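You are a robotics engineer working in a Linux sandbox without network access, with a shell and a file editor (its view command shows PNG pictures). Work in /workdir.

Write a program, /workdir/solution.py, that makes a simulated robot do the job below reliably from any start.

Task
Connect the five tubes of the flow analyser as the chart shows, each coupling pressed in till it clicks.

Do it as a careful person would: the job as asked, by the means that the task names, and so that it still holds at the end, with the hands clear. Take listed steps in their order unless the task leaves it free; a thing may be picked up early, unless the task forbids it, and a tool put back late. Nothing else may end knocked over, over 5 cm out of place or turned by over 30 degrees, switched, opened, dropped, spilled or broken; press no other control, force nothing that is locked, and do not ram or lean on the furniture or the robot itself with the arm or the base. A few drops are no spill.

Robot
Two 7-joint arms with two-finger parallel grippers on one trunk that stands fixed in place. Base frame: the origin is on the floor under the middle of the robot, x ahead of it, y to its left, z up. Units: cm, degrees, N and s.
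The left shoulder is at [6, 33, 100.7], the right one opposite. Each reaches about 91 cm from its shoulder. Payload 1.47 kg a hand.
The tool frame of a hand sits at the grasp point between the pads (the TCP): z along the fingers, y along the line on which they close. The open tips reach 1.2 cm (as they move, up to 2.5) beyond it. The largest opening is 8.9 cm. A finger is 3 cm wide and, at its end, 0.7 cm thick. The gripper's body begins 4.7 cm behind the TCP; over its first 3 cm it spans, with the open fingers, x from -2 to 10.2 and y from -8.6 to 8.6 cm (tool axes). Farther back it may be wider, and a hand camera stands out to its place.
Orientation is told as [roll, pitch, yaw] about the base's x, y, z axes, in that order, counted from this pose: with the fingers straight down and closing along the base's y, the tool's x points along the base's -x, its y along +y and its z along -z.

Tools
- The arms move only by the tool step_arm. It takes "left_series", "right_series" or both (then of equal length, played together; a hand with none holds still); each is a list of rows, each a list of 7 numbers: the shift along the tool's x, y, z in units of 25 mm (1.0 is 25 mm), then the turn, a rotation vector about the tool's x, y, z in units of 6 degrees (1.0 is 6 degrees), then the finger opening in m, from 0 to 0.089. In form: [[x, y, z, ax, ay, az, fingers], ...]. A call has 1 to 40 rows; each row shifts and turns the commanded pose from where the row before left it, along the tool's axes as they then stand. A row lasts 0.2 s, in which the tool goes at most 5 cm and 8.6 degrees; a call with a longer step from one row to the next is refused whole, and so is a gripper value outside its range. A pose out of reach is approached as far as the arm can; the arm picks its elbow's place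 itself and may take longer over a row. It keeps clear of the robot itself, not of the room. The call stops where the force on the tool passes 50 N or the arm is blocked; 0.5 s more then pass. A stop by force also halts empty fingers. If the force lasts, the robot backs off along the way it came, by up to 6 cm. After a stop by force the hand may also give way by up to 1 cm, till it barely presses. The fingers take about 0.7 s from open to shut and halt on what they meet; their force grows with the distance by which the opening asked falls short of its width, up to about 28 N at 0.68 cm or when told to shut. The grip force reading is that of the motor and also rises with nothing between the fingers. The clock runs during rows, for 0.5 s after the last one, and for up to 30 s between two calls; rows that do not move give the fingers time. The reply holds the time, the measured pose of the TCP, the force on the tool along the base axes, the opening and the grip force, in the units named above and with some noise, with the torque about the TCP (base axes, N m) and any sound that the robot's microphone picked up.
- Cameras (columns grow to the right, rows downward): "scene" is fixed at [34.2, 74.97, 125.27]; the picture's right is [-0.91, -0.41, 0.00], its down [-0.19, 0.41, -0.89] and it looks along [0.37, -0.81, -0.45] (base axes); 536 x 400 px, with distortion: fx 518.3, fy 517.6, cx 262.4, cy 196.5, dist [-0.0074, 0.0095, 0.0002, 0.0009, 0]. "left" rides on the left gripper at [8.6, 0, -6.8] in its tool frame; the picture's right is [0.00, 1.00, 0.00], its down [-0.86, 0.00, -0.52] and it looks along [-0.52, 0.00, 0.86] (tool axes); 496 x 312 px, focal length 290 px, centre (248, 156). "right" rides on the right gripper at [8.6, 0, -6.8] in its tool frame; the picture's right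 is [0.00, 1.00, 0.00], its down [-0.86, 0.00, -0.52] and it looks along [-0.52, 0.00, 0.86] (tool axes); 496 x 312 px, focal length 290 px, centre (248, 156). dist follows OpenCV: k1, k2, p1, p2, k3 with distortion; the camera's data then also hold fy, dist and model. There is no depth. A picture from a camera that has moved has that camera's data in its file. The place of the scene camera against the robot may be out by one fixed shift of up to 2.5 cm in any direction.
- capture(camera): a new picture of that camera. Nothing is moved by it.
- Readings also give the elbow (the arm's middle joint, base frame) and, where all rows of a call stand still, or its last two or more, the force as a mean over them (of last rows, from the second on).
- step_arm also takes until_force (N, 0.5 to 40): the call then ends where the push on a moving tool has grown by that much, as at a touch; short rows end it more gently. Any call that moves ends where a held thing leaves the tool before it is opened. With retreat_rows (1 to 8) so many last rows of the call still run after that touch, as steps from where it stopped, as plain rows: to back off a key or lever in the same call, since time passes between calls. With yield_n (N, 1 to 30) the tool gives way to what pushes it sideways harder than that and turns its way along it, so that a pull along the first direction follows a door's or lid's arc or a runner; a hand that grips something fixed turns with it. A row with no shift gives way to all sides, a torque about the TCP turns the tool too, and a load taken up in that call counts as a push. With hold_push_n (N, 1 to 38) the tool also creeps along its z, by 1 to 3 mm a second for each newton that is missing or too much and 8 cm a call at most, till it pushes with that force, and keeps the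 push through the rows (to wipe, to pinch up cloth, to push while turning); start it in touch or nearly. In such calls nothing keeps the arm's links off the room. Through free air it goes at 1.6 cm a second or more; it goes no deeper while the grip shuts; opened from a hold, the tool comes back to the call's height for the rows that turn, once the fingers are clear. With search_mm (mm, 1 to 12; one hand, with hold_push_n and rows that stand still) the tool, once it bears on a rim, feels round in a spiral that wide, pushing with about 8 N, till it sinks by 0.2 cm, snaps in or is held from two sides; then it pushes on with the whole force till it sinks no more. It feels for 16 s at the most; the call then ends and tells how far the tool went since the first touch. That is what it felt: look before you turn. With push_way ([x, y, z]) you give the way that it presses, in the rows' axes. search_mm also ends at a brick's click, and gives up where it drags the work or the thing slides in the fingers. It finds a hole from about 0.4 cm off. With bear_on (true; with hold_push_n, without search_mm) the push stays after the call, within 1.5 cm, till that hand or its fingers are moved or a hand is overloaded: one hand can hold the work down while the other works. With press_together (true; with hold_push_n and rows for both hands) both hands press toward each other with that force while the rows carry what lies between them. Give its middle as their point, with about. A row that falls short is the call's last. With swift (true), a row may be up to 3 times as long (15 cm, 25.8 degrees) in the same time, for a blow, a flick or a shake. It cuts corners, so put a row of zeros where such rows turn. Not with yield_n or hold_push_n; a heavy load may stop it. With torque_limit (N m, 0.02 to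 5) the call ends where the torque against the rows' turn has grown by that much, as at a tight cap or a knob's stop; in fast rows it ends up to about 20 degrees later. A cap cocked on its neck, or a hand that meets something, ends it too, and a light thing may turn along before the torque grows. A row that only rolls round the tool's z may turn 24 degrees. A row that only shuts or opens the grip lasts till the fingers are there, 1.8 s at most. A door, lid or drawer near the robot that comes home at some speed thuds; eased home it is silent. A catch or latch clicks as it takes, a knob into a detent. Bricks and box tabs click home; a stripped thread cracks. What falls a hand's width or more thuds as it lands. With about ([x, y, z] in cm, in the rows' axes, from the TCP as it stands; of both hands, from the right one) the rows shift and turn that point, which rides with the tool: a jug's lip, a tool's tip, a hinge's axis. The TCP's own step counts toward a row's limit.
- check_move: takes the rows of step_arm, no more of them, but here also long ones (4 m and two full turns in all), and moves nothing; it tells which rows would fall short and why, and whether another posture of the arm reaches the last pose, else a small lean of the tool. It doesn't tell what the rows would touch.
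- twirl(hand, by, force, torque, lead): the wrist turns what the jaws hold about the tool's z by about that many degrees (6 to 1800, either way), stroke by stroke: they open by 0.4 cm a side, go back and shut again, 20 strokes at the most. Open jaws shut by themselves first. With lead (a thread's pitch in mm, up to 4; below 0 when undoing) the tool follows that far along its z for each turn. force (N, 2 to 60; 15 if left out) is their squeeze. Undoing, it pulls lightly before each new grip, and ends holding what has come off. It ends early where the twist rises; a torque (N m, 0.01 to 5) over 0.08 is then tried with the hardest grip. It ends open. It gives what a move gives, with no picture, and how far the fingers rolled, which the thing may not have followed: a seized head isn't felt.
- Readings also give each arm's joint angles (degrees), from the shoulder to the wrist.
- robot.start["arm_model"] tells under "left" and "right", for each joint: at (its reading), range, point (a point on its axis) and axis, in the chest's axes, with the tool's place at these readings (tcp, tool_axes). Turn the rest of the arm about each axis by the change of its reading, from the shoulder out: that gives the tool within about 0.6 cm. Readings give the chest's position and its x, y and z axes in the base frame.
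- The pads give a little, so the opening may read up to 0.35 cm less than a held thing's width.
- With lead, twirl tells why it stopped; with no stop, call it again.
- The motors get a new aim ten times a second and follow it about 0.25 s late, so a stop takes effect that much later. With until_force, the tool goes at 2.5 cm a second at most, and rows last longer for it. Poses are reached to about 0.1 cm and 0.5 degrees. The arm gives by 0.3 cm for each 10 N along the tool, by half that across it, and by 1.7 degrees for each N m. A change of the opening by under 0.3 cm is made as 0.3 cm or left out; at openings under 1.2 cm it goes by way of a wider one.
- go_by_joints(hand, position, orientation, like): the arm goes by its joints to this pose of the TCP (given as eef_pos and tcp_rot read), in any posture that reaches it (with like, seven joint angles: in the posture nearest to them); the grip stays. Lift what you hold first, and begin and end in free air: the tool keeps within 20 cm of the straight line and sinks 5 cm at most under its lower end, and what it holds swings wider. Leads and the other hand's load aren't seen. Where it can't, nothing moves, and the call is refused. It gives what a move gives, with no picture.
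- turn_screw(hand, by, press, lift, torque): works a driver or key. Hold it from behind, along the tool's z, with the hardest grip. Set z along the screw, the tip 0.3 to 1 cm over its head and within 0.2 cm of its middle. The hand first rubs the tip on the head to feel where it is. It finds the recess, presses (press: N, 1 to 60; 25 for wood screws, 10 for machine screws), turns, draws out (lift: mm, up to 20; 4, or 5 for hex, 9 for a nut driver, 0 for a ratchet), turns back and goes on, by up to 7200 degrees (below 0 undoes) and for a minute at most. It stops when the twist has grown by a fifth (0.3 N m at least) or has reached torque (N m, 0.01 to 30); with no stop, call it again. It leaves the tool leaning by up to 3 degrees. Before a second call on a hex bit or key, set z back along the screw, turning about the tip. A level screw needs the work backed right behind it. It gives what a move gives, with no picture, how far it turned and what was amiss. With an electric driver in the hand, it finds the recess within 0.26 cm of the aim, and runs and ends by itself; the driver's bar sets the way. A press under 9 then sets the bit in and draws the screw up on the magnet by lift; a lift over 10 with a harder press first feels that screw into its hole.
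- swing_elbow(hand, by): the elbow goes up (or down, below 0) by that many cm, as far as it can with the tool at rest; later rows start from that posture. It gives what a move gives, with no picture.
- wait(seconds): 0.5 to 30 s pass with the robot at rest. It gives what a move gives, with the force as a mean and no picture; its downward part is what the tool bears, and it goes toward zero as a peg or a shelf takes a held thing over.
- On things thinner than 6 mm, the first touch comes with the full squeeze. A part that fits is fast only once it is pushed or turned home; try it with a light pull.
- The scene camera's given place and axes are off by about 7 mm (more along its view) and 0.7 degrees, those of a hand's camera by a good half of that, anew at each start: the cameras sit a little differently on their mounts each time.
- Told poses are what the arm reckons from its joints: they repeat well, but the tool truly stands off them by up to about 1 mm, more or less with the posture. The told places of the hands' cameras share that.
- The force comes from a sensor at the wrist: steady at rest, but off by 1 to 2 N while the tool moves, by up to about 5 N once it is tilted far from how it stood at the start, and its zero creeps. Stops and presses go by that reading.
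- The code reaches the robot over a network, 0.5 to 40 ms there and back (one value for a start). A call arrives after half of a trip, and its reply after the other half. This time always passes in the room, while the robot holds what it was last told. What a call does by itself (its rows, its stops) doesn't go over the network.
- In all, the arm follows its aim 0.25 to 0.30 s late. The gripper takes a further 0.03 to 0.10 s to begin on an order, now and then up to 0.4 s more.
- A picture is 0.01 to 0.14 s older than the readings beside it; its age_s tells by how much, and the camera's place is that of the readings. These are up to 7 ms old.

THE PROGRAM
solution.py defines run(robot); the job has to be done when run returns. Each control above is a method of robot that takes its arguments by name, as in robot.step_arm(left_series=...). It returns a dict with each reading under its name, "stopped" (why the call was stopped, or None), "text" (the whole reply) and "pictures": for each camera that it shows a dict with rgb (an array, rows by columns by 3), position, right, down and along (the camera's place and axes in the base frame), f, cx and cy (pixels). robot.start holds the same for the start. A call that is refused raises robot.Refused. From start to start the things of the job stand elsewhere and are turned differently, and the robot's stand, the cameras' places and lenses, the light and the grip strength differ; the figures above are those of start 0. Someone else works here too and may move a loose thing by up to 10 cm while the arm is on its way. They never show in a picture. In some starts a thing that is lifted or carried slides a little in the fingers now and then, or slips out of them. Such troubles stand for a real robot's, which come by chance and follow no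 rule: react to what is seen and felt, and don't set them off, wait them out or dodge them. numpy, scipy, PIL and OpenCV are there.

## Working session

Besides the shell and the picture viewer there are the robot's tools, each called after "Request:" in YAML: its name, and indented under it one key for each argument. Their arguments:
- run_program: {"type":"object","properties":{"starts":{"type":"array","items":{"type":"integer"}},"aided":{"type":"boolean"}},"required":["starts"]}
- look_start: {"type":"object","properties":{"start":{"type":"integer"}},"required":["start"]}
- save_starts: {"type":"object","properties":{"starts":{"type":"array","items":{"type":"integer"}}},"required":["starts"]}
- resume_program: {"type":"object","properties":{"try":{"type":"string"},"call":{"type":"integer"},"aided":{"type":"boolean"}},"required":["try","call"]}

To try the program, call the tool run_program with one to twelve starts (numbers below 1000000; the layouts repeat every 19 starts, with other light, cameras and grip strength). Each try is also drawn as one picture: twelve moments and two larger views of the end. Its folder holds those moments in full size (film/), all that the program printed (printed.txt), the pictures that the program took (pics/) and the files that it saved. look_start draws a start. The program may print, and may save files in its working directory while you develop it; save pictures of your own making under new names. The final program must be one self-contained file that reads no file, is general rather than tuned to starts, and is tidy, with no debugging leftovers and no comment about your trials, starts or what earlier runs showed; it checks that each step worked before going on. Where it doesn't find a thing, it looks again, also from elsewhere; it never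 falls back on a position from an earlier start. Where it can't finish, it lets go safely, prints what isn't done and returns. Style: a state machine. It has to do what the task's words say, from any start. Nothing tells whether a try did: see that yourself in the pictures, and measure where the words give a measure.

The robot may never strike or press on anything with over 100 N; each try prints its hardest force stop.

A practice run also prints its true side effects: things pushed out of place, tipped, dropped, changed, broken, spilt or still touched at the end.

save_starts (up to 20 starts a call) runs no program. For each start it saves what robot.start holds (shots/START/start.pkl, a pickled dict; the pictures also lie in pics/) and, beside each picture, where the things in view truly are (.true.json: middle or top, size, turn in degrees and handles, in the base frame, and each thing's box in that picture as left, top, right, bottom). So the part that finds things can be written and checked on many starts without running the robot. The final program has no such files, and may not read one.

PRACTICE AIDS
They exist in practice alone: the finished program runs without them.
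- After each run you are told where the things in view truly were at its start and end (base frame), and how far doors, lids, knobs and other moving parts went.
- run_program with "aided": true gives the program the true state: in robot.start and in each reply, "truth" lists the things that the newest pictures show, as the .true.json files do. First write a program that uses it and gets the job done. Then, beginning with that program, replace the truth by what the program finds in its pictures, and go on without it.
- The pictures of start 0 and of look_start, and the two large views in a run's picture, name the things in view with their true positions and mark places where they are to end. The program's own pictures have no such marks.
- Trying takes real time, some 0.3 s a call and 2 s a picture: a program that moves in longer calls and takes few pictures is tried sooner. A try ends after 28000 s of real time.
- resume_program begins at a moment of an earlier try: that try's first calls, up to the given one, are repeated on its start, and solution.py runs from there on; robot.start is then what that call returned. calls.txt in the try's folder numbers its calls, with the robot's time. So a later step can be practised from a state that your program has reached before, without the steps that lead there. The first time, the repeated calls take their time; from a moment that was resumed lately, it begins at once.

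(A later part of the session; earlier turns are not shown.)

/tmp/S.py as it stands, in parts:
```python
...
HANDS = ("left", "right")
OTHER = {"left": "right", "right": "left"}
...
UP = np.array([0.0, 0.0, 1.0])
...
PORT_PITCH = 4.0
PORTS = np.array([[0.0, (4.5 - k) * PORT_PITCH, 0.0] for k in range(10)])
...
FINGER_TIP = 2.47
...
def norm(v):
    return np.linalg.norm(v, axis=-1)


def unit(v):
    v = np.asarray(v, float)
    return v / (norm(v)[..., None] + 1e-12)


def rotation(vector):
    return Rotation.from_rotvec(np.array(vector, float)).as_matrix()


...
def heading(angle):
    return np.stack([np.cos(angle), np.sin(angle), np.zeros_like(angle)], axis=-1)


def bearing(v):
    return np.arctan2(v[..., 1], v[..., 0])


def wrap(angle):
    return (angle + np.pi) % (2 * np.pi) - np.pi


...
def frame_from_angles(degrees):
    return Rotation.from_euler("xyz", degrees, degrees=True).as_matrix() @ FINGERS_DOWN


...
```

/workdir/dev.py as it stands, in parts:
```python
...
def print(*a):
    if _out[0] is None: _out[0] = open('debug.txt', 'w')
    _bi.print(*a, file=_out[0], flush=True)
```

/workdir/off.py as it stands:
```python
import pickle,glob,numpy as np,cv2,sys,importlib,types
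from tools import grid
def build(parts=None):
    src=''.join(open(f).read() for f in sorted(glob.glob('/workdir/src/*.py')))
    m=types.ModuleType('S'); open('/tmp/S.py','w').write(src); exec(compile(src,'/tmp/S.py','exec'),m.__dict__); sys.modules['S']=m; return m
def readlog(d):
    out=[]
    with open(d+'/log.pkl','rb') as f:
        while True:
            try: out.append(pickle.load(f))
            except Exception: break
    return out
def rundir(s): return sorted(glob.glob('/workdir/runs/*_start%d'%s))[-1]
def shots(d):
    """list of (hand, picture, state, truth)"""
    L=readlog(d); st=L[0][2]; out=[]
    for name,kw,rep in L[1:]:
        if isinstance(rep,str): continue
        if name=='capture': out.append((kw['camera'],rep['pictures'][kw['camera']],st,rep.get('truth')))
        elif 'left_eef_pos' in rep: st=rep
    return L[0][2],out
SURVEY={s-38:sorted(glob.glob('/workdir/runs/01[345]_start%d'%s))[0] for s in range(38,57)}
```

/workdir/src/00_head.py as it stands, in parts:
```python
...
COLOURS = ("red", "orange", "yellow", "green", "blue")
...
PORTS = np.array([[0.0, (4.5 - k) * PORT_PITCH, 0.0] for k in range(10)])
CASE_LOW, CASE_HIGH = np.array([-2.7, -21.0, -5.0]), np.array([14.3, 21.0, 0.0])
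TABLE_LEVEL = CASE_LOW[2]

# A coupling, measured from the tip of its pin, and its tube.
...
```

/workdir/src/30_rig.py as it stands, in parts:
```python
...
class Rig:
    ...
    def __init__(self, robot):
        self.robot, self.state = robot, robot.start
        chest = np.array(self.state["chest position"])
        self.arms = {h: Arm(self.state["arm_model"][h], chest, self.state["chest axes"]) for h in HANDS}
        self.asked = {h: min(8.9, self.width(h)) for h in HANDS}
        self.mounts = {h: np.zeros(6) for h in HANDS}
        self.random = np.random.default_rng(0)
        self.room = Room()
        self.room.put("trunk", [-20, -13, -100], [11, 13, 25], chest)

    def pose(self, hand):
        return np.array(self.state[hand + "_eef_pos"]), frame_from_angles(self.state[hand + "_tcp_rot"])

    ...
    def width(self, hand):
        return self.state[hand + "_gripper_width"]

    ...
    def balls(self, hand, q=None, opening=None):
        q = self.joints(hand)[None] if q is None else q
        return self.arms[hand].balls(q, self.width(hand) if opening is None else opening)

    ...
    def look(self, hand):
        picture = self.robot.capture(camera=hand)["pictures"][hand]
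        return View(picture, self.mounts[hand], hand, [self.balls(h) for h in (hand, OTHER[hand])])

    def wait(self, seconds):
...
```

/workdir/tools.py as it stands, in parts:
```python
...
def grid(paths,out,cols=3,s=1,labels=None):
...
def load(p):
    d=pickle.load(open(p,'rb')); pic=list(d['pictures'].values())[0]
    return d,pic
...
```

```bash
cd /workdir; python3 - <<'E'
s=open('src/30_rig.py').read()
s=s.replace('''        self.mounts = {h: np.zeros(6) for h in HANDS}
''','''        self.cameras = {h: Camera(h) for h in HANDS}
''').replace('''        return View(picture, self.mounts[hand], hand, [self.balls(h) for h in (hand, OTHER[hand])])
''','''        return View(picture, self.cameras[hand], self.pose(hand), self.width(hand))
''')
open('src/30_rig.py','w').write(s)
E
cat > src/40_view.py <<'E'

# ---------------------------------------------------------------- pictures

HUES = {"red": (-20, 12), "orange": (12, 34), "yellow": (34, 70), "green": (100, 175), "blue": (200, 255)}


class Camera:
    """What has been learnt of a hand's camera: its colour cast, and how it sits on its mount (shift, turn)."""

    def __init__(self, hand):
        self.hand, self.gains, self.mount = hand, None, np.zeros(6)

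    def balanced(self, rgb):
        rgb = rgb.astype(np.float32)
        if self.gains is None:
            grey = rgb[(rgb.min(axis=2) > 40) & (rgb.max(axis=2) < 245)]
            self.gains = 120 / np.median(grey) / np.median(grey / grey.mean(axis=1, keepdims=True), axis=0)
        return (rgb * self.gains / 255).astype(np.float32)


class View:
    """One picture of a hand's camera, with its place and its colours sorted."""

    def __init__(self, picture, camera, tool, opening):
        self.camera, self.tool, self.opening = camera, tool, opening
        self.told_eye = np.array(picture["position"], float)
        axes = np.column_stack([picture["right"], picture["down"], picture["along"]])
        self.told_axes = Rotation.from_matrix(axes).as_matrix()
        self.focal, self.centre = picture["f"], np.array([picture["cx"], picture["cy"]]) - 0.5
        self.rgb = camera.balanced(picture["rgb"])
        self.grey = self.rgb.mean(axis=2)
        self.size = np.array(self.grey.shape[::-1])
        hue, saturation, value = cv2.split(cv2.cvtColor(cv2.GaussianBlur(self.rgb, (0, 0), 0.6), cv2.COLOR_RGB2HSV))
        hue = (hue + 60) % 360 - 60
        self.chroma = saturation * value
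        vivid = (saturation > 0.22) & (self.chroma > 0.075)
        vivid &= self.chroma > 0.45 * cv2.dilate(self.chroma, np.ones((3, 3)))
        self.masks = {c: vivid & (hue >= low) & (hue < high) for c, (low, high) in HUES.items()}
        self.vivid = np.any(list(self.masks.values()), axis=0)
        self.settle()

    def settle(self):
        """Takes over the camera's present calibration."""
        self.eye = self.told_eye + self.told_axes @ self.camera.mount[:3]
        self.axes = self.told_axes @ rotation(self.camera.mount[3:])

    def project(self, points):
        local = (points - self.eye) @ self.axes
        depth = np.maximum(local[..., 2], 1e-3)
        return local[..., :2] / depth[..., None] * self.focal + self.centre, depth

    def rays(self, pixels):
        flat = (np.asarray(pixels, float) - self.centre) / self.focal
        return np.concatenate([flat, np.ones_like(flat[..., :1])], axis=-1) @ self.axes.T

    def on_level(self, pixels, level):
        rays = self.rays(pixels)
        return self.eye + rays * ((level - self.eye[2]) / np.minimum(rays[..., 2], -1e-3))[..., None]

    def shows(self, pixels):
        return ((pixels > 1) & (pixels < self.size - 2)).all(axis=-1)

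    @staticmethod
    def sample(image, pixels):
        flat = pixels.reshape(-1, 2)
        return ndimage.map_coordinates(image, flat.T[::-1], order=1, mode="nearest").reshape(pixels.shape[:-1])

    def finger_mask(self, margin=0.25):
        """The pixels that the hand's own fingers hide."""
        mask, pad = np.zeros(self.grey.shape, np.uint8), self.opening / 2
        knuckle = 5.2 + 0.45 * self.opening
        parts = [((FINGER_TIP, pad + 0.65), (1.3, pad + 0.65)), ((1.4, pad + 1.4), (-1.5, pad + 1.6)),
                 ((-1.2, pad + 2.2), (-4.0, knuckle))]
        for side, part in itertools.product((-1, 1), parts):
            corners = [(x * (1.5 + margin), side * y, z + margin)
                       for z, outer in part for x in (-1, 1) for y in (pad - margin, outer + margin)]
            pixels, _ = self.project(self.tool[0] + np.array(corners) @ self.tool[1].T)
            cv2.fillConvexPoly(mask, cv2.convexHull(np.clip(pixels, -2000, 2000).astype(np.int32)), 1)
        return mask > 0

E
cat > src/45_analyser.py <<'E'

# ---------------------------------------------------------------- the analyser

def dark_spots(view, level):
    """The pixels at which the view shows a small dark spot on a plain bright ground at this level."""
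    scale, low, high = 8, np.array([40.0, -60.0]), np.array([95.0, 50.0])
    x, y = np.meshgrid(*(np.arange(a, b, 1 / scale) for a, b in zip(low, high)), indexing="ij")
    pixels = view.project(np.stack([x, y, np.full_like(x, level)], axis=-1))[0].astype(np.float32)
    flat = cv2.GaussianBlur(cv2.remap(view.grey, pixels, None, cv2.INTER_LINEAR), (0, 0), 0.9)
    ring = cv2.circle(np.zeros((15, 15), np.uint8), (7, 7), 7, 1, 1)
    dimmest, brightest = cv2.erode(flat, ring), cv2.dilate(flat, ring)
    peaks = (flat == cv2.erode(flat, np.ones((9, 9)))) & (dimmest > 0.45)
    peaks &= (dimmest - flat > 0.07) & (dimmest - flat > 0.6 * (brightest - dimmest))
    spots = []
    for row, column in np.argwhere(peaks[6:-6, 6:-6]) + 6:
        near = np.s_[row - 5:row + 6, column - 5:column + 6]
        weight = np.maximum(0, 0.7 * dimmest[row, column] + 0.3 * flat[row, column] - flat[near])
        spots.append((pixels[near] * weight[..., None]).sum(axis=(0, 1)) / weight.sum())
    spots = np.array(spots, float).reshape(-1, 2)
    return spots[view.sample(view.chroma, spots) < 0.12]


def find_port_row(view):
    """The middle and the turn of the row of ten ports as one view shows them, or None."""
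    level = view.eye[2] - 40
    spots = view.on_level(dark_spots(view, level), level)
    best = np.zeros(0), None
    for a, b in itertools.permutations(spots, 2):
        if not (3 < a[1] - b[1] and norm(a - b) < 5 and abs(a[0] - b[0]) < 2):
            continue
        step = b - a
        for _ in range(3):
            places = np.round((spots - a) @ step / (step @ step))
            on_row = (norm(spots - a - places[:, None] * step) < 0.25 + 0.06 * np.abs(places)) & (np.abs(places) < 10)
            if len(set(places[on_row])) < 2:
                break
            step, a = np.polyfit(places[on_row], spots[on_row], 1)
        if len(set(places[on_row])) > len(best[0]):
            best = np.unique(places[on_row]), (a, step)
    places, line = best
    if len(places) < 6 or np.ptp(places) > 9:
        return None
    a, step = line
    front = np.cross(UP, step) * -0.3

    def brightness(first):
        along = a + front + (first + np.linspace(-0.6, 9.6, 52))[:, None] * step
        return np.minimum(view.sample(view.grey, view.project(along)[0]), 0.65).mean()

    first = max(np.arange(places.max() - 9, places.min() + 1), key=brightness)
    middle = view.eye + (a + (first + 4.5) * step - view.eye) * PORT_PITCH / norm(step)
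    return middle, wrap(bearing(step) + np.pi / 2)


def finger_tip_pixel(views):
    """Where one camera's views with shut fingers show the near edge of their tips, or None."""
    dark = np.max([v.grey for v in views], axis=0) < 0.3
    _, labels = cv2.connectedComponents(cv2.morphologyEx(dark.astype(np.uint8), cv2.MORPH_CLOSE, np.ones((1, 9))))
    fingers = (labels == labels[-30, labels.shape[1] // 2]) & (labels > 0)
    rows = np.flatnonzero(fingers.sum(axis=1) > 18)
    if not len(rows) or fingers[rows[0] + 3:rows[0] + 9].sum(axis=1).max() > 50:
        return None
    return np.array([np.nonzero(fingers[rows[0] + 3:rows[0] + 9])[1].mean(), rows[0] - 0.5])


class Analyser:
    """Where the analyser stands. Its ports also serve as the marks by which the cameras are calibrated."""

    def __init__(self, middle, turn):
        self.middle, self.turn = middle, turn

    @property
    def axes(self):
        return rotation([0, 0, self.turn])

    def to_base(self, local):
        return self.middle + np.asarray(local, float) @ self.axes.T

    def to_local(self, points):
        return (points - self.middle) @ self.axes

    def sightings(self, view, gate):
        """The numbers of the ports that the view shows, and their pixels."""
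        spots = dark_spots(view, self.middle[2])
        if not len(spots):
            return np.zeros(0, int), spots
        apart = norm(self.to_base(PORTS)[:, None] - view.on_level(spots, self.middle[2]))
        seen = np.flatnonzero(apart.min(axis=1) < gate)
        return seen, spots[apart.argmin(axis=1)[seen]]

    def calibrate(self, views):
        """Fits the analyser's place and the cameras' mounts to the ports and finger tips in these views."""
        cameras = list(dict.fromkeys(v.camera for v in views))
        shut = [[v for v in views if v.camera is c and v.opening < 0.2] for c in cameras]
        tips = [(group[0], finger_tip_pixel(group)) for group in shut if len(group) > 1]
        tips = [(view, pixel) for view, pixel in tips if pixel is not None]
        spread = np.tile([0.3, 0.3, 0.3, 0.006, 0.006, 0.006], len(cameras))
        count = 4 + len(spread)

        def errors(x, sightings):
            self.middle, self.turn = x[:3], x[3]
            for camera, mount in zip(cameras, x[4:count].reshape(-1, 6)):
                camera.mount = mount
            out, ports = [x[4:count] / spread, x[count:] / 0.06], self.to_base(PORTS)
            for view, slack, (seen, pixels) in zip(views, x[count:].reshape(-1, 3), sightings):
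                view.settle()
                out.append((view.project(ports[seen] + slack)[0] - pixels).ravel() / 0.3)
            for view, pixel in tips:
                out.append((view.project(view.tool[0] + view.tool[1] @ [1.5, 0, FINGER_TIP - 0.05])[0] - pixel) / 1.2)
            return np.concatenate(out)

        x = np.concatenate([self.middle, [self.turn], *(c.mount for c in cameras), np.zeros(3 * len(views))])
        for gate in (1.6, 0.5):
            sightings = [self.sightings(view, gate) for view in views]
            x = least_squares(errors, x, args=(sightings,), loss="soft_l1", f_scale=2, x_scale="jac", max_nfev=20).x
            misfit = errors(x, sightings)
        return x, misfit, sightings, tips

E
cat >> off.py <<'E'
def views_of(S,d):
    st,sh=shots(d); cams={h:S.Camera(h) for h in S.HANDS}; V=[]
    for h,p,s,t in sh:
        v=S.View(p,cams[h],(np.array(s[h+'_eef_pos']),S.frame_from_angles(s[h+'_tcp_rot'])),s[h+'_gripper_width']); v.truth=t; v.raw=p['rgb']; v.state=s; V.append(v)
    return st,V
E
cat > t_cal.py <<'E'
from off import *
import time
S=build(); out={}
np.set_printoptions(suppress=True,linewidth=200)
for k,d in SURVEY.items():
    st,V=views_of(S,d); t=time.time()
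    rows=[S.find_port_row(v) for v in V[:2]]
    r=next((r for r in rows if r is not None),None)
    if r is None: print(k,'none'); continue
    A=S.Analyser(*r); x,mis,si,tips=A.calibrate(V)
    m=x[4:16].reshape(2,6).copy(); m[:,3:]=np.degrees(m[:,3:])
    print(k,[None if r is None else (r[0]-A.middle).round(1).tolist() for r in rows],A.middle.round(2),round(np.degrees(A.turn),2),m.round(1).ravel(),[len(s[0]) for s in si],'rms',np.sqrt(np.mean(mis[52:-4]**2)).round(2),'slack',np.std(x[16:]).round(3),mis[-4:].round(1),len(tips),round(time.time()-t,1))
    out[k]=(A.middle,A.turn,{v.camera.hand:v.camera.mount for v in V})
pickle.dump(out,open('v/cal.pkl','wb'))
E
python3 t_cal.py
```

```text
0 [None, [0.4, 0.0, 0.1]] [67.4   0.44 77.97] -0.05 [ 0.1  0.1 -0.1  0.3 -0.2  0.3 -0.1  0.2  0.1 -0.3  0.2  0.1] [9, 10, 8, 0, 5, 7, 6, 9, 0, 6, 9, 8] rms 0.26 slack 0.021 [-0.5  0.6 -0.6 -0.2] 2 0.7
1 [[-0.4, -0.6, 0.6], [0.2, -0.0, -0.2]] [62.4   0.43 77.91] 0.04 [ 0.4 -0.1  0.9 -0.2  0.4  0.1  0.2  0.3 -0.2  0.2 -0.2 -0.3] [10, 8, 9, 0, 4, 4, 4, 7, 0, 5, 8, 8] rms 0.25 slack 0.024 [ 0.6 -0.2  0.2  0.3] 2 0.6
2 [None, [-0.3, 0.1, -0.4]] [67.33 -4.52 77.99] -0.04 [-0.1 -0.2  0.4 -0.1  0.3  0.   0.  -0.2 -0.3  0.1  0.2 -0. ] [10, 10, 10, 0, 6, 7, 7, 10, 0, 5, 7, 7] rms 0.25 slack 0.024 [ 0.9 -0.8  0.1 -0.2] 2 0.6
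3 [[-0.3, -0.4, -0.2], [-1.0, 0.2, -0.3]] [62.33 -4.5  77.97] -0.12 [-0.2 -0.5  0.1 -0.3 -0.3  0.   0.3 -0.8 -0.2  0.3 -0.1 -0.4] [9, 9, 9, 0, 6, 7, 7, 9, 0, 5, 7, 7] rms 0.3 slack 0.026 [-0.3 -1.1  1.7 -0.7] 2 0.6
4 [None, [-0.7, -0.3, 1.1]] [67.39 -4.47 77.98] -0.05 [-0.2 -0.  -0.6  0.2  0.6 -0.4 -0.6 -0.6  1.1 -0.   0.1 -0.1] [10, 10, 10, 0, 6, 7, 7, 10, 0, 5, 7, 7] rms 0.25 slack 0.017 [-0.3  0.4 -0.9 -0.1] 2 0.6
5 [[-0.1, 0.5, -0.1], [0.1, -0.3, 0.4]] [62.39 -9.61 77.99] -0.07 [ 0.1 -0.  -0.3  0.   0.3  0.1 -0.2  0.2  0.2 -0.  -0.2 -0.4] [8, 8, 7, 0, 5, 7, 8, 8, 0, 5, 5, 6] rms 0.2 slack 0.027 [-0.4 -0.1 -1.  -0.3] 2 0.6
6 [[-0.1, 0.0, 0.7], [-0.2, 0.2, -0.8]] [67.4  -9.49 77.98] -0.06 [ 0.5 -0.2  0.8 -0.2 -0.5  0.1  0.4 -0.3 -0.8 -0.  -0.1  0. ] [10, 10, 10, 0, 7, 8, 8, 9, 0, 6, 7, 6] rms 0.27 slack 0.026 [ 0.9 -0.5  0.8 -0.1] 2 0.7
7 [[-0.2, -0.4, 0.1], [0.1, -4.0, -0.5]] [ 62.34 -14.49  78.16] -0.08 [-0.3 -0.1  0.2  0.1 -0.2 -0.2  0.2 -0.2 -0.6 -0.5 -0.2 -0.4] [8, 9, 6, 0, 6, 8, 9, 7, 0, 5, 5, 5] rms 0.21 slack 0.022 [ 0.4 -0.3  0.6 -0.2] 2 0.6
8 [None, [-0.4, 0.1, 0.3]] [62.31  0.35 77.97] 0.03 [-0.2 -0.6 -0.  -0.4  0.1  0.2  0.1 -0.1  0.3  0.4 -0.1  0.5] [8, 8, 9, 0, 6, 6, 6, 7, 0, 5, 8, 8] rms 0.27 slack 0.022 [ 1.6 -0.7 -1.6  0.5] 2 0.6
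9 [[0.4, -0.2, -0.7], [-0.1, 0.2, -0.4]] [62.26 -4.47 77.85] 0.02 [-0.2  0.1 -0.6 -0.2 -0.2 -0.   0.2 -0.2 -0.3 -0.1  0.2  0. ] [9, 9, 8, 0, 6, 7, 7, 9, 0, 5, 7, 7] rms 0.25 slack 0.02 [-0.7 -0.5  1.7 -0.4] 2 0.6
10 [[-0.0, 0.0, -0.0], [0.2, -0.3, -0.3]] [62.35  0.43 77.86] 0.02 [ 0.  -0.3 -0.  -0.2 -0.1 -0.2 -0.2  0.  -0.4 -0.2  0.   0.4] [8, 7, 8, 0, 5, 7, 6, 7, 0, 4, 7, 7] rms 0.29 slack 0.023 [-0.3 -0.7 -0.  -0.4] 2 0.6
11 [[-0.2, 0.0, 0.2], [0.0, -4.0, -0.8]] [ 62.37 -14.55  77.93] -0.01 [ 0.1 -0.4  0.2 -0.3  0.   0.2 -0.  -0.1 -0.5 -0.3  0.2 -0.3] [8, 9, 8, 0, 6, 8, 9, 7, 0, 5, 5, 5] rms 0.29 slack 0.021 [-0.6 -0.6 -0.4 -0.6] 2 0.6
12 [[-0.2, 0.6, -0.0], [-0.1, -0.2, 0.3]] [62.36  0.47 77.89] -0.04 [ 0.3 -0.4 -0.3 -0.2  0.3 -0.  -0.4  0.   0.3  0.1  0.1 -0.5] [9, 8, 9, 0, 5, 5, 5, 8, 0, 5, 8, 8] rms 0.18 slack 0.02 [-0.8 -0.4 -0.2 -0.4] 2 0.6
13 [[0.7, 0.2, -0.2], [0.0, -0.1, -0.1]] [62.41 -9.53 77.84] -0.04 [ 0.   0.4 -0.3 -0.4  0.1  0.1  0.   0.3 -0.2  0.3 -0.2 -0.2] [8, 9, 8, 0, 5, 8, 8, 9, 0, 5, 6, 6] rms 0.19 slack 0.021 [-1.8 -0.2  1.4  0.2] 2 0.6
14 [[-0.1, -0.3, -0.1], [-0.0, 0.6, -0.3]] [67.41  0.45 77.95] -0.02 [-0.3 -0.1 -0.1  0.1 -0.  -0.2  0.4 -0.3 -0.2 -0.2  0.3  0.5] [10, 10, 9, 0, 6, 7, 6, 10, 0, 7, 9, 9] rms 0.28 slack 0.018 [-0.1  0.2  0.  -0.3] 2 0.6
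15 [None, [0.1, 0.2, -0.6]] [67.42  0.47 77.85] 0.04 [ 0.2 -0.   0.2 -0.3 -0.6  0.3  0.1  0.2 -0.4  0.1  0.2 -0.1] [7, 9, 6, 0, 4, 6, 5, 9, 0, 6, 8, 8] rms 0.31 slack 0.02 [ 1.  -0.4 -0.4  0.4] 2 0.6
16 [None, [-0.1, 0.0, 0.4]] [67.38  0.45 78.04] -0.02 [ 0.2 -0.3  0.1  0.  -0.3  0.2 -0.2 -0.2  0.4 -0.2  0.1 -0.6] [10, 10, 9, 0, 5, 6, 6, 10, 0, 7, 9, 8] rms 0.3 slack 0.018 [ 0.  -0.5 -0.1 -0.6] 2 0.6
17 [[0.2, 0.1, -0.5], [-0.1, 0.1, 0.4]] [62.41  0.49 77.91] 0.0 [-0.1 -0.2 -0.4 -0.2  0.   0.2  0.2  0.1  0.3  0.1 -0.2 -0.3] [8, 8, 8, 0, 6, 6, 6, 8, 0, 5, 8, 8] rms 0.24 slack 0.026 [-0.6 -1.3  1.1  0.3] 2 0.6
18 [[0.0, -0.4, -0.1], [-0.6, 0.1, -0.3]] [62.39 -9.51 77.98] 0.05 [-0.2  0.1  0.   0.1 -0.3 -0.1  0.3 -0.3 -0.3  0.4 -0.3  0.1] [9, 9, 7, 0, 5, 7, 8, 9, 0, 6, 6, 6] rms 0.24 slack 0.053 [-0.4  0.3  0.3  0.3] 2 0.6
```

```bash
cd /workdir; cat >> off.py <<'E'
def calibrated(S,k):
    st,V=views_of(S,SURVEY[k]); m,t,mounts=pickle.load(open('/workdir/v/cal.pkl','rb'))[k]
    for v in V: v.camera.mount=mounts[v.camera.hand]; v.settle()
    return st,V,S.Analyser(m,t)
def ortho(v,A,u0,u1,v0,v1,w,ppc,ticks=0):
    U,W=np.meshgrid(np.arange(u1,u0,-1/ppc),np.arange(v1,v0,-1/ppc),indexing='ij')
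    px=v.project(A.to_base(np.stack([U,W,np.full_like(U,w)],-1)))[0].astype(np.float32)
    im=cv2.remap((np.clip(v.rgb,0,1)*255).astype(np.uint8)[...,::-1].copy(),px,None,cv2.INTER_CUBIC)
    if ticks:
        for u in np.arange(np.ceil(u0/ticks)*ticks,u1,ticks):
            r=int((u1-u)*ppc); cv2.line(im,(0,r),(8,r),(0,255,255),1); cv2.putText(im,'%g'%u,(9,r+4),0,0.35,(0,255,255),1)
        for u in np.arange(np.ceil(v0/ticks)*ticks,v1,ticks):
            r=int((v1-u)*ppc); cv2.line(im,(r,0),(r,8),(0,255,255),1); cv2.putText(im,'%g'%u,(r-8,19),0,0.35,(0,255,255),1)
    return im
E
cat > t_o.py <<'E'
from off import *
S=build()
st,V,A=calibrated(S,14)
a=ortho(V[7],A,-5,17,-30,30,0,28,2)
ims=[]
for k in (7,5,2,0,9,11,18,6):
    st,V,A=calibrated(S,k); ims.append(ortho(V[5],A,-20,30,-58,-18,-5,5,5))
grid(ims,'v/c.png',8,labels=(7,5,2,0,9,11,18,6))
st,V,A=calibrated(S,12); st2,V2,A2=calibrated(S,14)
grid([ortho(V[10],A,-8,28,18,32,-3,12,2),ortho(V[10],A,-8,28,18,32,-5,12,2),ortho(V[11],A,-8,28,18,32,-3,12,2),ortho(V[11],A,-8,28,18,32,-5,12,2),ortho(V2[5],A2,-8,28,-32,-18,-3,12,2),ortho(V2[5],A2,-8,28,-32,-18,-5,12,2),ortho(V2[6],A2,-8,28,-32,-18,-3,12,2),ortho(V2[6],A2,-8,28,-32,-18,-5,12,2)],'v/d.png',8)
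im=[a,cv2.imread('v/c.png'),cv2.imread('v/d.png')]; w=max(i.shape[1] for i in im)
cv2.imwrite('v/a.png',np.vstack([np.pad(i,((0,0),(0,w-i.shape[1]),(0,0))) for i in im]))
E
python3 t_o.py
```

```text
(no output)
```

View /workdir/v/a.png

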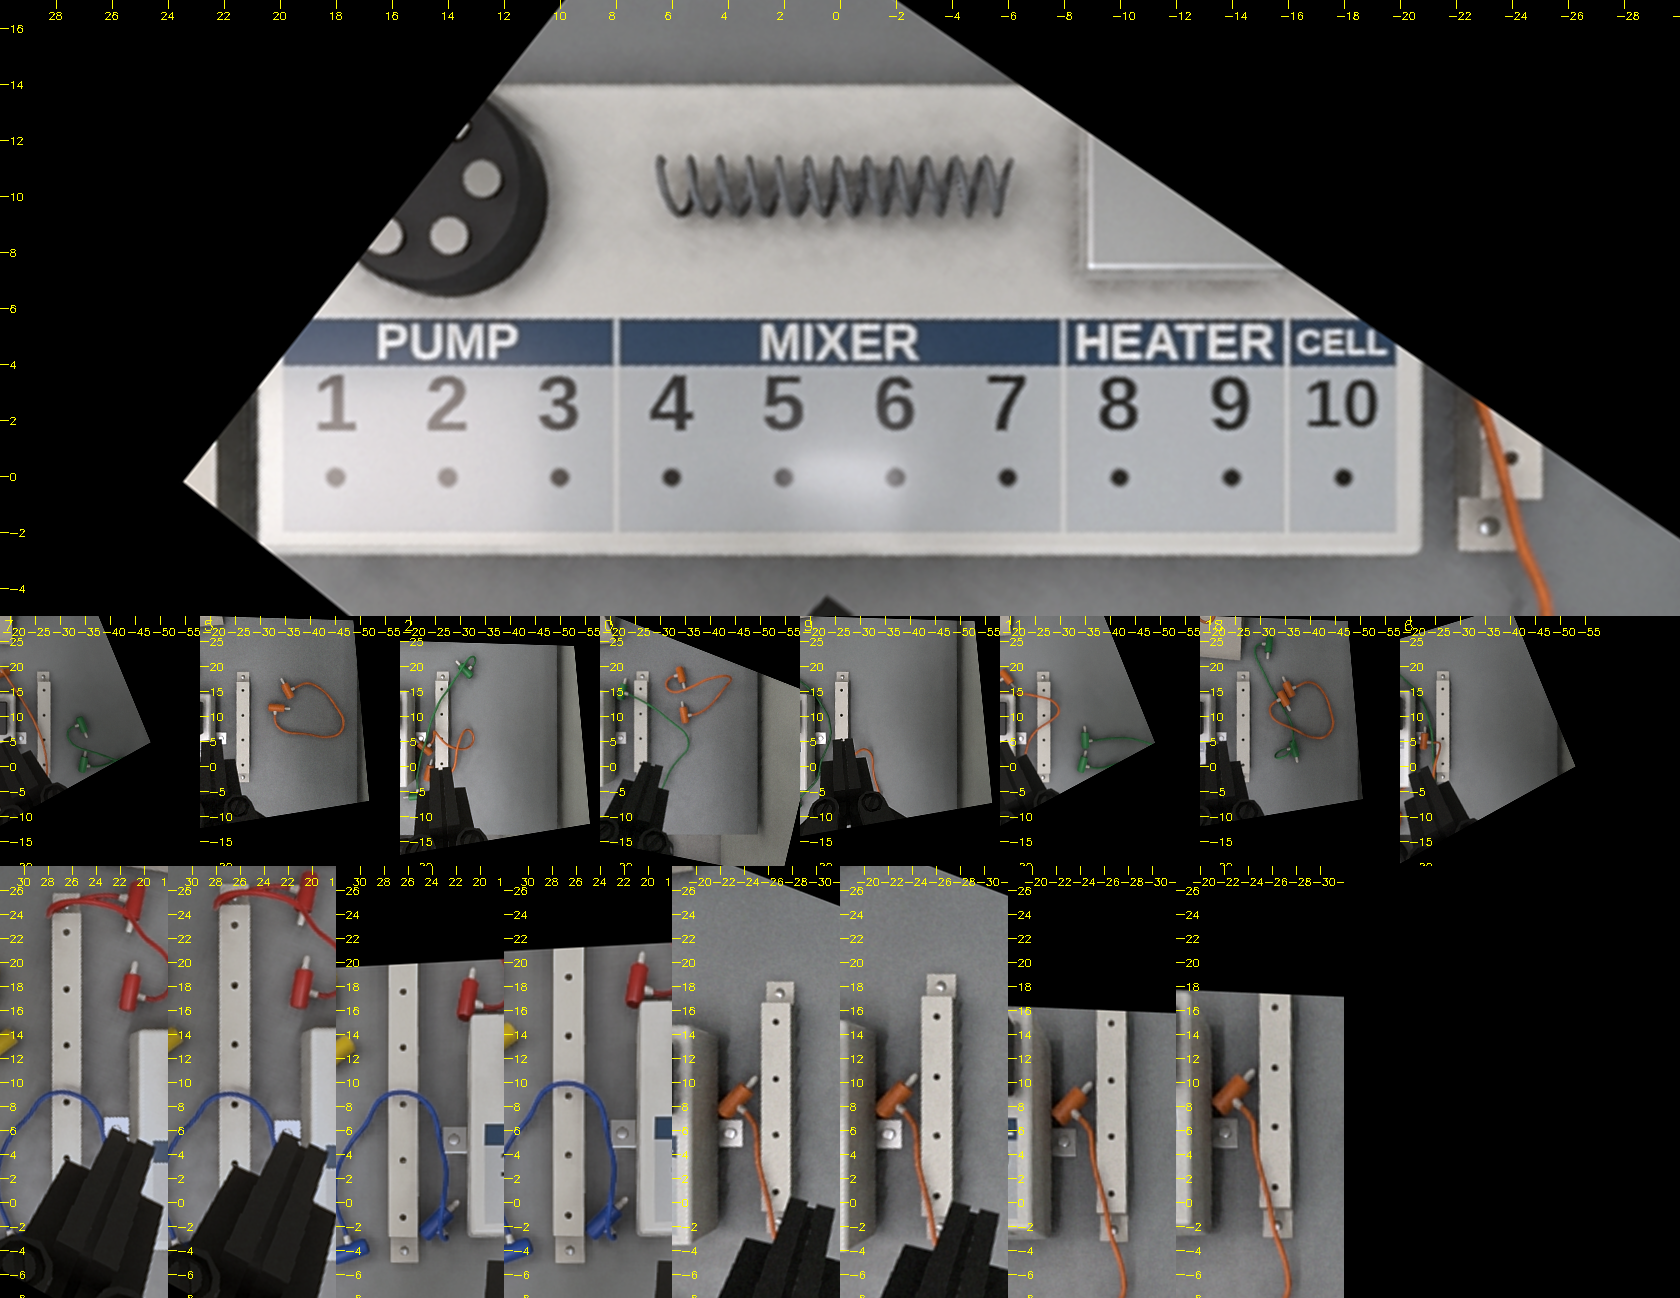

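```bash
cd /workdir; cat > t_o.py <<'E'
from off import *
S=build(); ims=[]
for k in (7,12,9,16):
    st,V,A=calibrated(S,k)
    for v in (V[3],V[8]):
        im=v.raw[...,::-1].copy(); ims.append(im)
for k in (7,12):
    st,V,A=calibrated(S,k)
    for v in (V[3],V[5]):
        im=(v.grey*120).astype(np.uint8)[...,None].repeat(3,2)
        for c,col in zip(S.COLOURS,[(0,0,255),(0,140,255),(0,255,255),(0,255,0),(255,80,0)]): im[v.masks[c]]=col
        im[v.finger_mask()]//=2; im[v.finger_mask(),0]+=90
        ims.append(im)
grid(ims,'v/a.png',4)
E
python3 t_o.py
```

```text
(no output)
```

View /workdir/v/a.png

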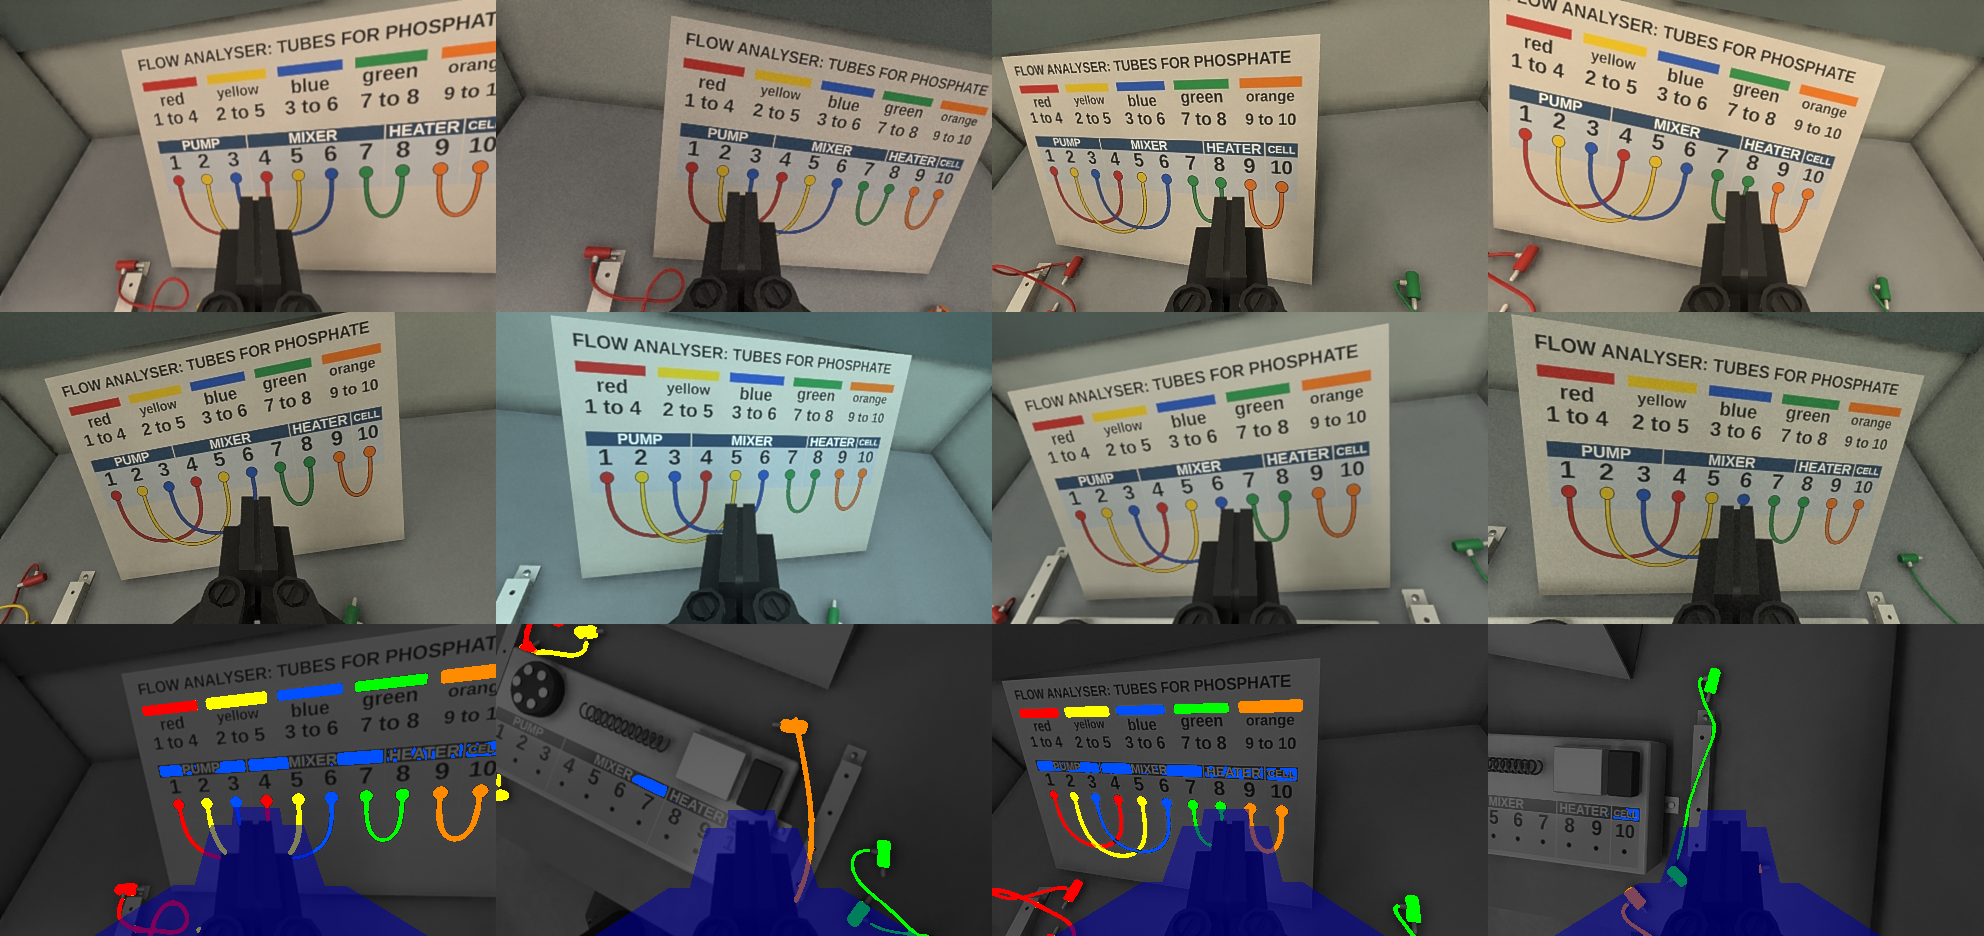

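```bash
cd /workdir; cat > t_o.py <<'E'
from off import *
S=build(); np.set_printoptions(suppress=True,precision=2)
st,V,A=calibrated(S,9)
def tri(a,b):
    M=np.zeros((3,3)); r=np.zeros(3)
    for v,p in ((V[3],a),(V[8],b)):
        d=S.unit(v.rays(p)); Q=np.eye(3)-np.outer(d,d); M+=Q; r+=Q@v.eye
    return A.to_local(np.linalg.solve(M,r))
for n,a,b in [('tl',(46,66),(55,4)),('bl',(122,267),(86,265)),('br',(404,228),(370,238)),('d1',(116,184),(111,166)),('d10',(369,140),(367,162))]: print(n,tri(a,b))
H=[];T=[]
for k in range(19):
    st,V,A=calibrated(S,k)
    for v in V[:2]:
        hsv=cv2.cvtColor(cv2.GaussianBlur(v.rgb,(0,0),0.6),cv2.COLOR_RGB2HSV)
        px=v.project(A.to_base([[4.8,y,0] for y in (-4,-5,-6,4,5,6,9,10)]))[0].round().astype(int)
        H.append(np.median(hsv[px[:,1],px[:,0]],0))
        loc=A.to_local(v.on_level(np.argwhere(v.masks['blue'])[:,::-1],78))
        m=np.argwhere(v.masks['blue'])[(np.abs(loc[:,1])>23)&(loc[:,0]<15)]
        if len(m)>50: T.append(np.percentile(hsv[m[:,0],m[:,1],0],[3,15,50]))
print(np.percentile(H,[0,10,50,90,100],axis=0).T); print(np.percentile(T,[0,10,50,90,100],axis=0).T)
E
python3 t_o.py
```

```text
tl [40.31 21.99 21.27]
bl [25.11 20.09 -4.82]
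br [ 29.64 -21.44  -3.87]
d1 [31.96 16.95  7.23]
d10 [ 35.68 -16.89   7.69]
[[212.15 212.65 214.42 216.64 229.56]
 [  0.12   0.32   0.46   0.49   0.52]
 [  0.35   0.36   0.38   0.42   0.55]]
[[221.19 221.54 222.71 223.87 224.42]
 [222.14 222.54 223.86 224.92 225.49]
 [223.48 224.59 225.82 227.55 229.95]]
```

```bash
cd /workdir; python3 - <<'E'
s=open('src/40_view.py').read()
s=s.replace('"blue": (200, 255)','"blue": (219, 255)')
s=s.replace('''        return mask > 0
''','''        return (mask > 0) & (cv2.dilate((self.grey < 0.27).astype(np.uint8), np.ones((5, 5))) > 0)
''')
open('src/40_view.py','w').write(s)
s=open('src/45_analyser.py').read()
a=s.index('def find_port_row'); b=s.index('def finger_tip_pixel')
s=s[:a]+'''def rows_of_ten(marks, shortest, longest):
    """Rows of ten evenly spaced places, left to right, on which six or more of these level marks lie.

    Gives for each row its places and the index of the mark at each place, or -1.
    """
    rows = {}
    for a, b in itertools.permutations(marks, 2):
        step = b - a
        if not (shortest < norm(step) < longest and -step[1] > 0.8 * norm(step)):
            continue
        for tolerance in (0.15, 0.1, 0.07):
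            places = np.round((marks - a) @ step / (step @ step))
            near = norm(marks - a - places[:, None] * step) < tolerance * norm(step)
            near = np.flatnonzero(near & (np.abs(places) < 10))
            if len(set(places[near])) < 2:
                break
            step, a = np.polyfit(places[near], marks[near], 1)
        at = dict(zip(places[near], near))
        for first in range(-9, 1):
            index = tuple(at.get(first + k, -1) for k in range(10))
            if index.count(-1) <= 4:
                rows[index] = a + (first + np.arange(10))[:, None] * step
    return [(places, np.array(index)) for index, places in rows.items()]


def scaled_row(view, places, pitch):
    """The middle and the turn of a row with this pitch that the view shows at these places."""
    step = places[1] - places[0]
    return view.eye + (places.mean(axis=0) - view.eye) * pitch / norm(step), wrap(bearing(step) + np.pi / 2)


def find_analyser(view):
    """The analyser as this view shows it: a row of ten ports with the blue band behind it. None if it doesn't."""
    level = view.eye[2] - 40
    blue = (view.rgb[..., 2] - view.rgb[..., 0] > 0.06).astype(float)
    band = np.array([[u, v, 0] for u in (4.2, 4.8, 5.4) for v in np.linspace(-19.5, 19.5, 118)])
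    best, found = 0.0, None
    for places, index in rows_of_ten(view.on_level(dark_spots(view, level), level), 3, 5):
        analyser = Analyser(*scaled_row(view, places, PORT_PITCH))
        share = view.sample(blue, view.project(analyser.to_base(band))[0]).mean()
        score = share + 0.01 * (index >= 0).sum()
        if share > 0.25 and score > best:
            best, found = score, analyser
    return found


def read_chart(view):
    """The ports of each colour, read off the chart's row of dots, and that row's middle and turn. None if unclear."""
    radius = 0.62 * view.focal / 36
    ring = 2.0 * radius * heading(np.linspace(0, 2 * np.pi, 24, endpoint=False))[:, :2]
    pixels, colours = [], []
    for colour, mask in view.masks.items():
        inside = cv2.GaussianBlur(cv2.distanceTransform(mask.astype(np.uint8), cv2.DIST_L2, 5), (0, 0), 1.0)
        peaks = np.argwhere((inside == cv2.dilate(inside, np.ones((9, 9)))) & (inside > 0.45 * radius))[:, ::-1]
        for pixel in peaks[view.sample(mask.astype(float), peaks[:, None] + ring).mean(axis=1) < 0.25]:
            pixels.append(pixel)
            colours.append(colour)
    if len(pixels) < 10:
        return None
    for places, index in rows_of_ten(view.on_level(np.array(pixels), view.eye[2] - 25), 2.5, 5.5):
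        ports = {c: tuple(k for k in range(10) if index[k] >= 0 and colours[index[k]] == c) for c in COLOURS}
        if all(len(pair) == 2 for pair in ports.values()):
            return (ports, *scaled_row(view, places, CHART_PITCH))
    return None


'''+s[b:]
open('src/45_analyser.py','w').write(s)
s=open('src/00_head.py').read()
s=s.replace('''CASE_LOW, CASE_HIGH = np.array([-2.7, -21.0, -5.0]), np.array([14.3, 21.0, 0.0])
TABLE_LEVEL = CASE_LOW[2]
''','''TABLE_LEVEL, TABLE_EDGE = -5.0, -13.5
FIXTURES = {
    "table": ((TABLE_EDGE - 2, -50, -80), (70, 50, TABLE_LEVEL)),
    "wall": ((-100, -200, -80), (100, -51, 150)),
    "case": ((-2.75, -20.8, -6), (14.0, 20.8, 0)),
    "pump": ((6.5, 10.5, -1), (13.5, 17.5, 1.8)),
    "coil": ((8.8, -6.5, -1), (11.5, 6.5, 2.3)),
    "heater and cell": ((7.0, -19.9, -1), (13.0, -8.4, 2.6)),
    "left rail": ((-3.0, 25.2, -6), (24.3, 27.7, -2.9)),
    "right rail": ((-1.0, -27.7, -6), (16.8, -25.2, -2.9)),
    "feet": ((4.5, -23.3, -6), (6.9, 23.3, -4.5)),
    "left rail's feet": ((-5.0, 25.2, -6), (26.3, 27.7, -4.5)),
    "right rail's feet": ((-3.0, -27.7, -6), (19.0, -25.2, -4.5)),
}

# The chart, measured from the middle of its row of dots (into the board, left, up its slope).
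CHART_PITCH, CHART_LEAN = 3.78, np.radians(30)
CHART_BOARD = (0, -21.2, -14.6), (12, 21.2, 16)
''')
open('src/00_head.py','w').write(s)
E
cat > t_cal.py <<'E'
from off import *
import time
S=build()
np.set_printoptions(suppress=True,linewidth=200)
for k,d in SURVEY.items():
    st,V,A=calibrated(S,k); t=time.time()
    rows=[S.find_analyser(v) for v in V[:2]]
    ch=[S.read_chart(v) for v in (V[3],V[8])]
    print(k,[None if r is None else (r.middle-A.middle).round(1).tolist() for r in rows],[None if c is None else ([c[0][x] for x in ('red','yellow','blue','green','orange')],A.to_local(c[1]).round(1).tolist(),round(np.degrees(c[2]))) for c in ch],round(time.time()-t,1))
E
python3 t_cal.py
```

```text
0 [[-0.0, -0.0, -0.0], [0.0, -0.0, -0.0]] [([(0, 3), (1, 4), (2, 5), (6, 7), (8, 9)], [30.0, -0.1, 7.4], 3), ([(0, 3), (1, 4), (2, 5), (6, 7), (8, 9)], [30.0, 0.0, 7.5], 2)] 0.1
1 [[0.0, 12.0, 0.0], [0.0, -0.0, -0.1]] [([(0, 3), (1, 4), (2, 5), (6, 7), (8, 9)], [32.7, -2.2, 7.5], 10), ([(0, 3), (1, 4), (2, 5), (6, 7), (8, 9)], [32.8, -2.1, 7.4], 10)] 0.1
2 [[-0.0, 0.0, 0.0], [-0.0, 0.0, 0.0]] [([(0, 3), (1, 4), (2, 5), (6, 7), (8, 9)], [32.2, -7.4, 7.4], -2), ([(0, 3), (1, 4), (2, 5), (6, 7), (8, 9)], [32.2, -7.1, 7.5], -2)] 0.0
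3 [[0.0, 0.0, 0.0], [-0.0, -0.0, 0.0]] [([(0, 3), (1, 4), (2, 5), (6, 7), (8, 9)], [30.3, -1.7, 7.4], 6), ([(0, 3), (1, 4), (2, 5), (6, 7), (8, 9)], [30.3, -1.6, 7.6], 6)] 0.1
4 [[-0.0, 0.0, 0.0], [0.0, 0.0, -0.0]] [([(0, 3), (1, 4), (2, 5), (6, 7), (8, 9)], [30.7, -5.9, 7.5], -3), ([(0, 3), (1, 4), (2, 5), (6, 7), (8, 9)], [30.8, -5.7, 7.4], -4)] 0.1
5 [[-0.0, 0.0, 0.1], [-0.0, 0.0, 0.0]] [([(0, 3), (1, 4), (2, 5), (6, 7), (8, 9)], [33.0, -1.2, 7.6], 5), ([(0, 3), (1, 4), (2, 5), (6, 7), (8, 9)], [33.0, -1.0, 7.5], 5)] 0.1
6 [[0.0, -0.0, 0.0], [-0.0, 0.0, 0.0]] [([(0, 3), (1, 4), (2, 5), (6, 7), (8, 9)], [33.6, 4.1, 7.5], 8), ([(0, 3), (1, 4), (2, 5), (6, 7), (8, 9)], [33.5, 4.4, 7.6], 9)] 0.1
7 [[0.0, 0.0, -0.0], [-0.0, 0.0, 0.0]] [([(0, 3), (1, 4), (2, 5), (6, 7), (8, 9)], [31.3, 0.4, 7.4], -2), ([(0, 3), (1, 4), (2, 5), (6, 7), (8, 9)], [31.3, 0.7, 7.7], -2)] 0.1
8 [None, [0.0, 0.0, -0.0]] [([(0, 3), (1, 4), (2, 5), (6, 7), (8, 9)], [31.3, -0.4, 7.5], 0), ([(0, 3), (1, 4), (2, 5), (6, 7), (8, 9)], [31.5, -0.2, 7.3], 0)] 0.1
9 [[0.0, 0.0, -0.0], [0.0, -0.0, 0.0]] [([(0, 3), (1, 4), (2, 5), (6, 7), (8, 9)], [33.9, -0.1, 7.4], 7), ([(0, 3), (1, 4), (2, 5), (6, 7), (8, 9)], [33.9, 0.1, 7.7], 7)] 0.1
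10 [[0.0, 0.0, 0.1], [0.0, 0.0, 0.0]] [([(0, 3), (1, 4), (2, 5), (6, 7), (8, 9)], [29.7, 0.7, 7.7], -1), None] 0.1
11 [[0.0, -0.0, 0.0], [-0.0, -0.0, -0.0]] [([(0, 3), (1, 4), (2, 5), (6, 7), (8, 9)], [31.1, 1.3, 7.6], 4), ([(0, 3), (1, 4), (2, 5), (6, 7), (8, 9)], [31.1, 1.4, 7.4], 4)] 0.1
12 [[0.0, 0.0, 0.0], [0.0, 0.0, -0.0]] [([(0, 3), (1, 4), (2, 5), (6, 7), (8, 9)], [32.6, 4.2, 7.5], -9), ([(0, 3), (1, 4), (2, 5), (6, 7), (8, 9)], [32.5, 4.2, 7.4], -9)] 0.1
13 [[0.0, -0.0, 0.0], [0.0, -0.0, -0.0]] [([(0, 3), (1, 4), (2, 5), (6, 7), (8, 9)], [30.5, 0.0, 7.5], 2), ([(0, 3), (1, 4), (2, 5), (6, 7), (8, 9)], [30.6, 0.1, 7.5], 2)] 0.1
14 [[0.0, -0.0, 0.0], [0.0, 0.0, -0.0]] [([(0, 3), (1, 4), (2, 5), (6, 7), (8, 9)], [32.0, 2.6, 7.5], 8), ([(0, 3), (1, 4), (2, 5), (6, 7), (8, 9)], [32.0, 2.8, 7.4], 8)] 0.1
15 [None, [-0.0, -0.0, -0.0]] [([(0, 3), (1, 4), (2, 5), (6, 7), (8, 9)], [31.8, -5.9, 7.6], -4), ([(0, 3), (1, 4), (2, 5), (6, 7), (8, 9)], [31.9, -5.7, 7.4], -4)] 0.1
16 [[-0.0, -0.0, 0.0], [-0.0, 0.0, 0.0]] [([(0, 3), (1, 4), (2, 5), (6, 7), (8, 9)], [24.8, -2.9, 7.5], 2), ([(0, 3), (1, 4), (2, 5), (6, 7), (8, 9)], [24.9, -2.7, 7.5], 2)] 0.1
17 [[0.0, -0.0, -0.0], [-0.0, -0.0, 0.0]] [None, None] 0.0
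18 [[0.0, 0.0, 0.0], [-0.0, 0.0, -0.1]] [None, ([(0, 3), (1, 4), (2, 5), (6, 7), (8, 9)], [29.8, -5.4, 7.3], -5)] 0.1
```

```bash
cd /workdir; cat > t_o.py <<'E'
from off import *
S=build(); ims=[]
for k,i in ((17,3),(17,8),(10,8),(18,3)):
    st,V,A=calibrated(S,k); ims.append(V[i].raw[...,::-1].copy())
for s in (1,2,3,5,8,11,12,14):
    ims.append(cv2.resize(cv2.imread(f'shots/{s}/pics/000_scene.png'),(418,312)))
grid(ims,'v/a.png',4)
E
python3 t_o.py
```

```text
(no output)
```

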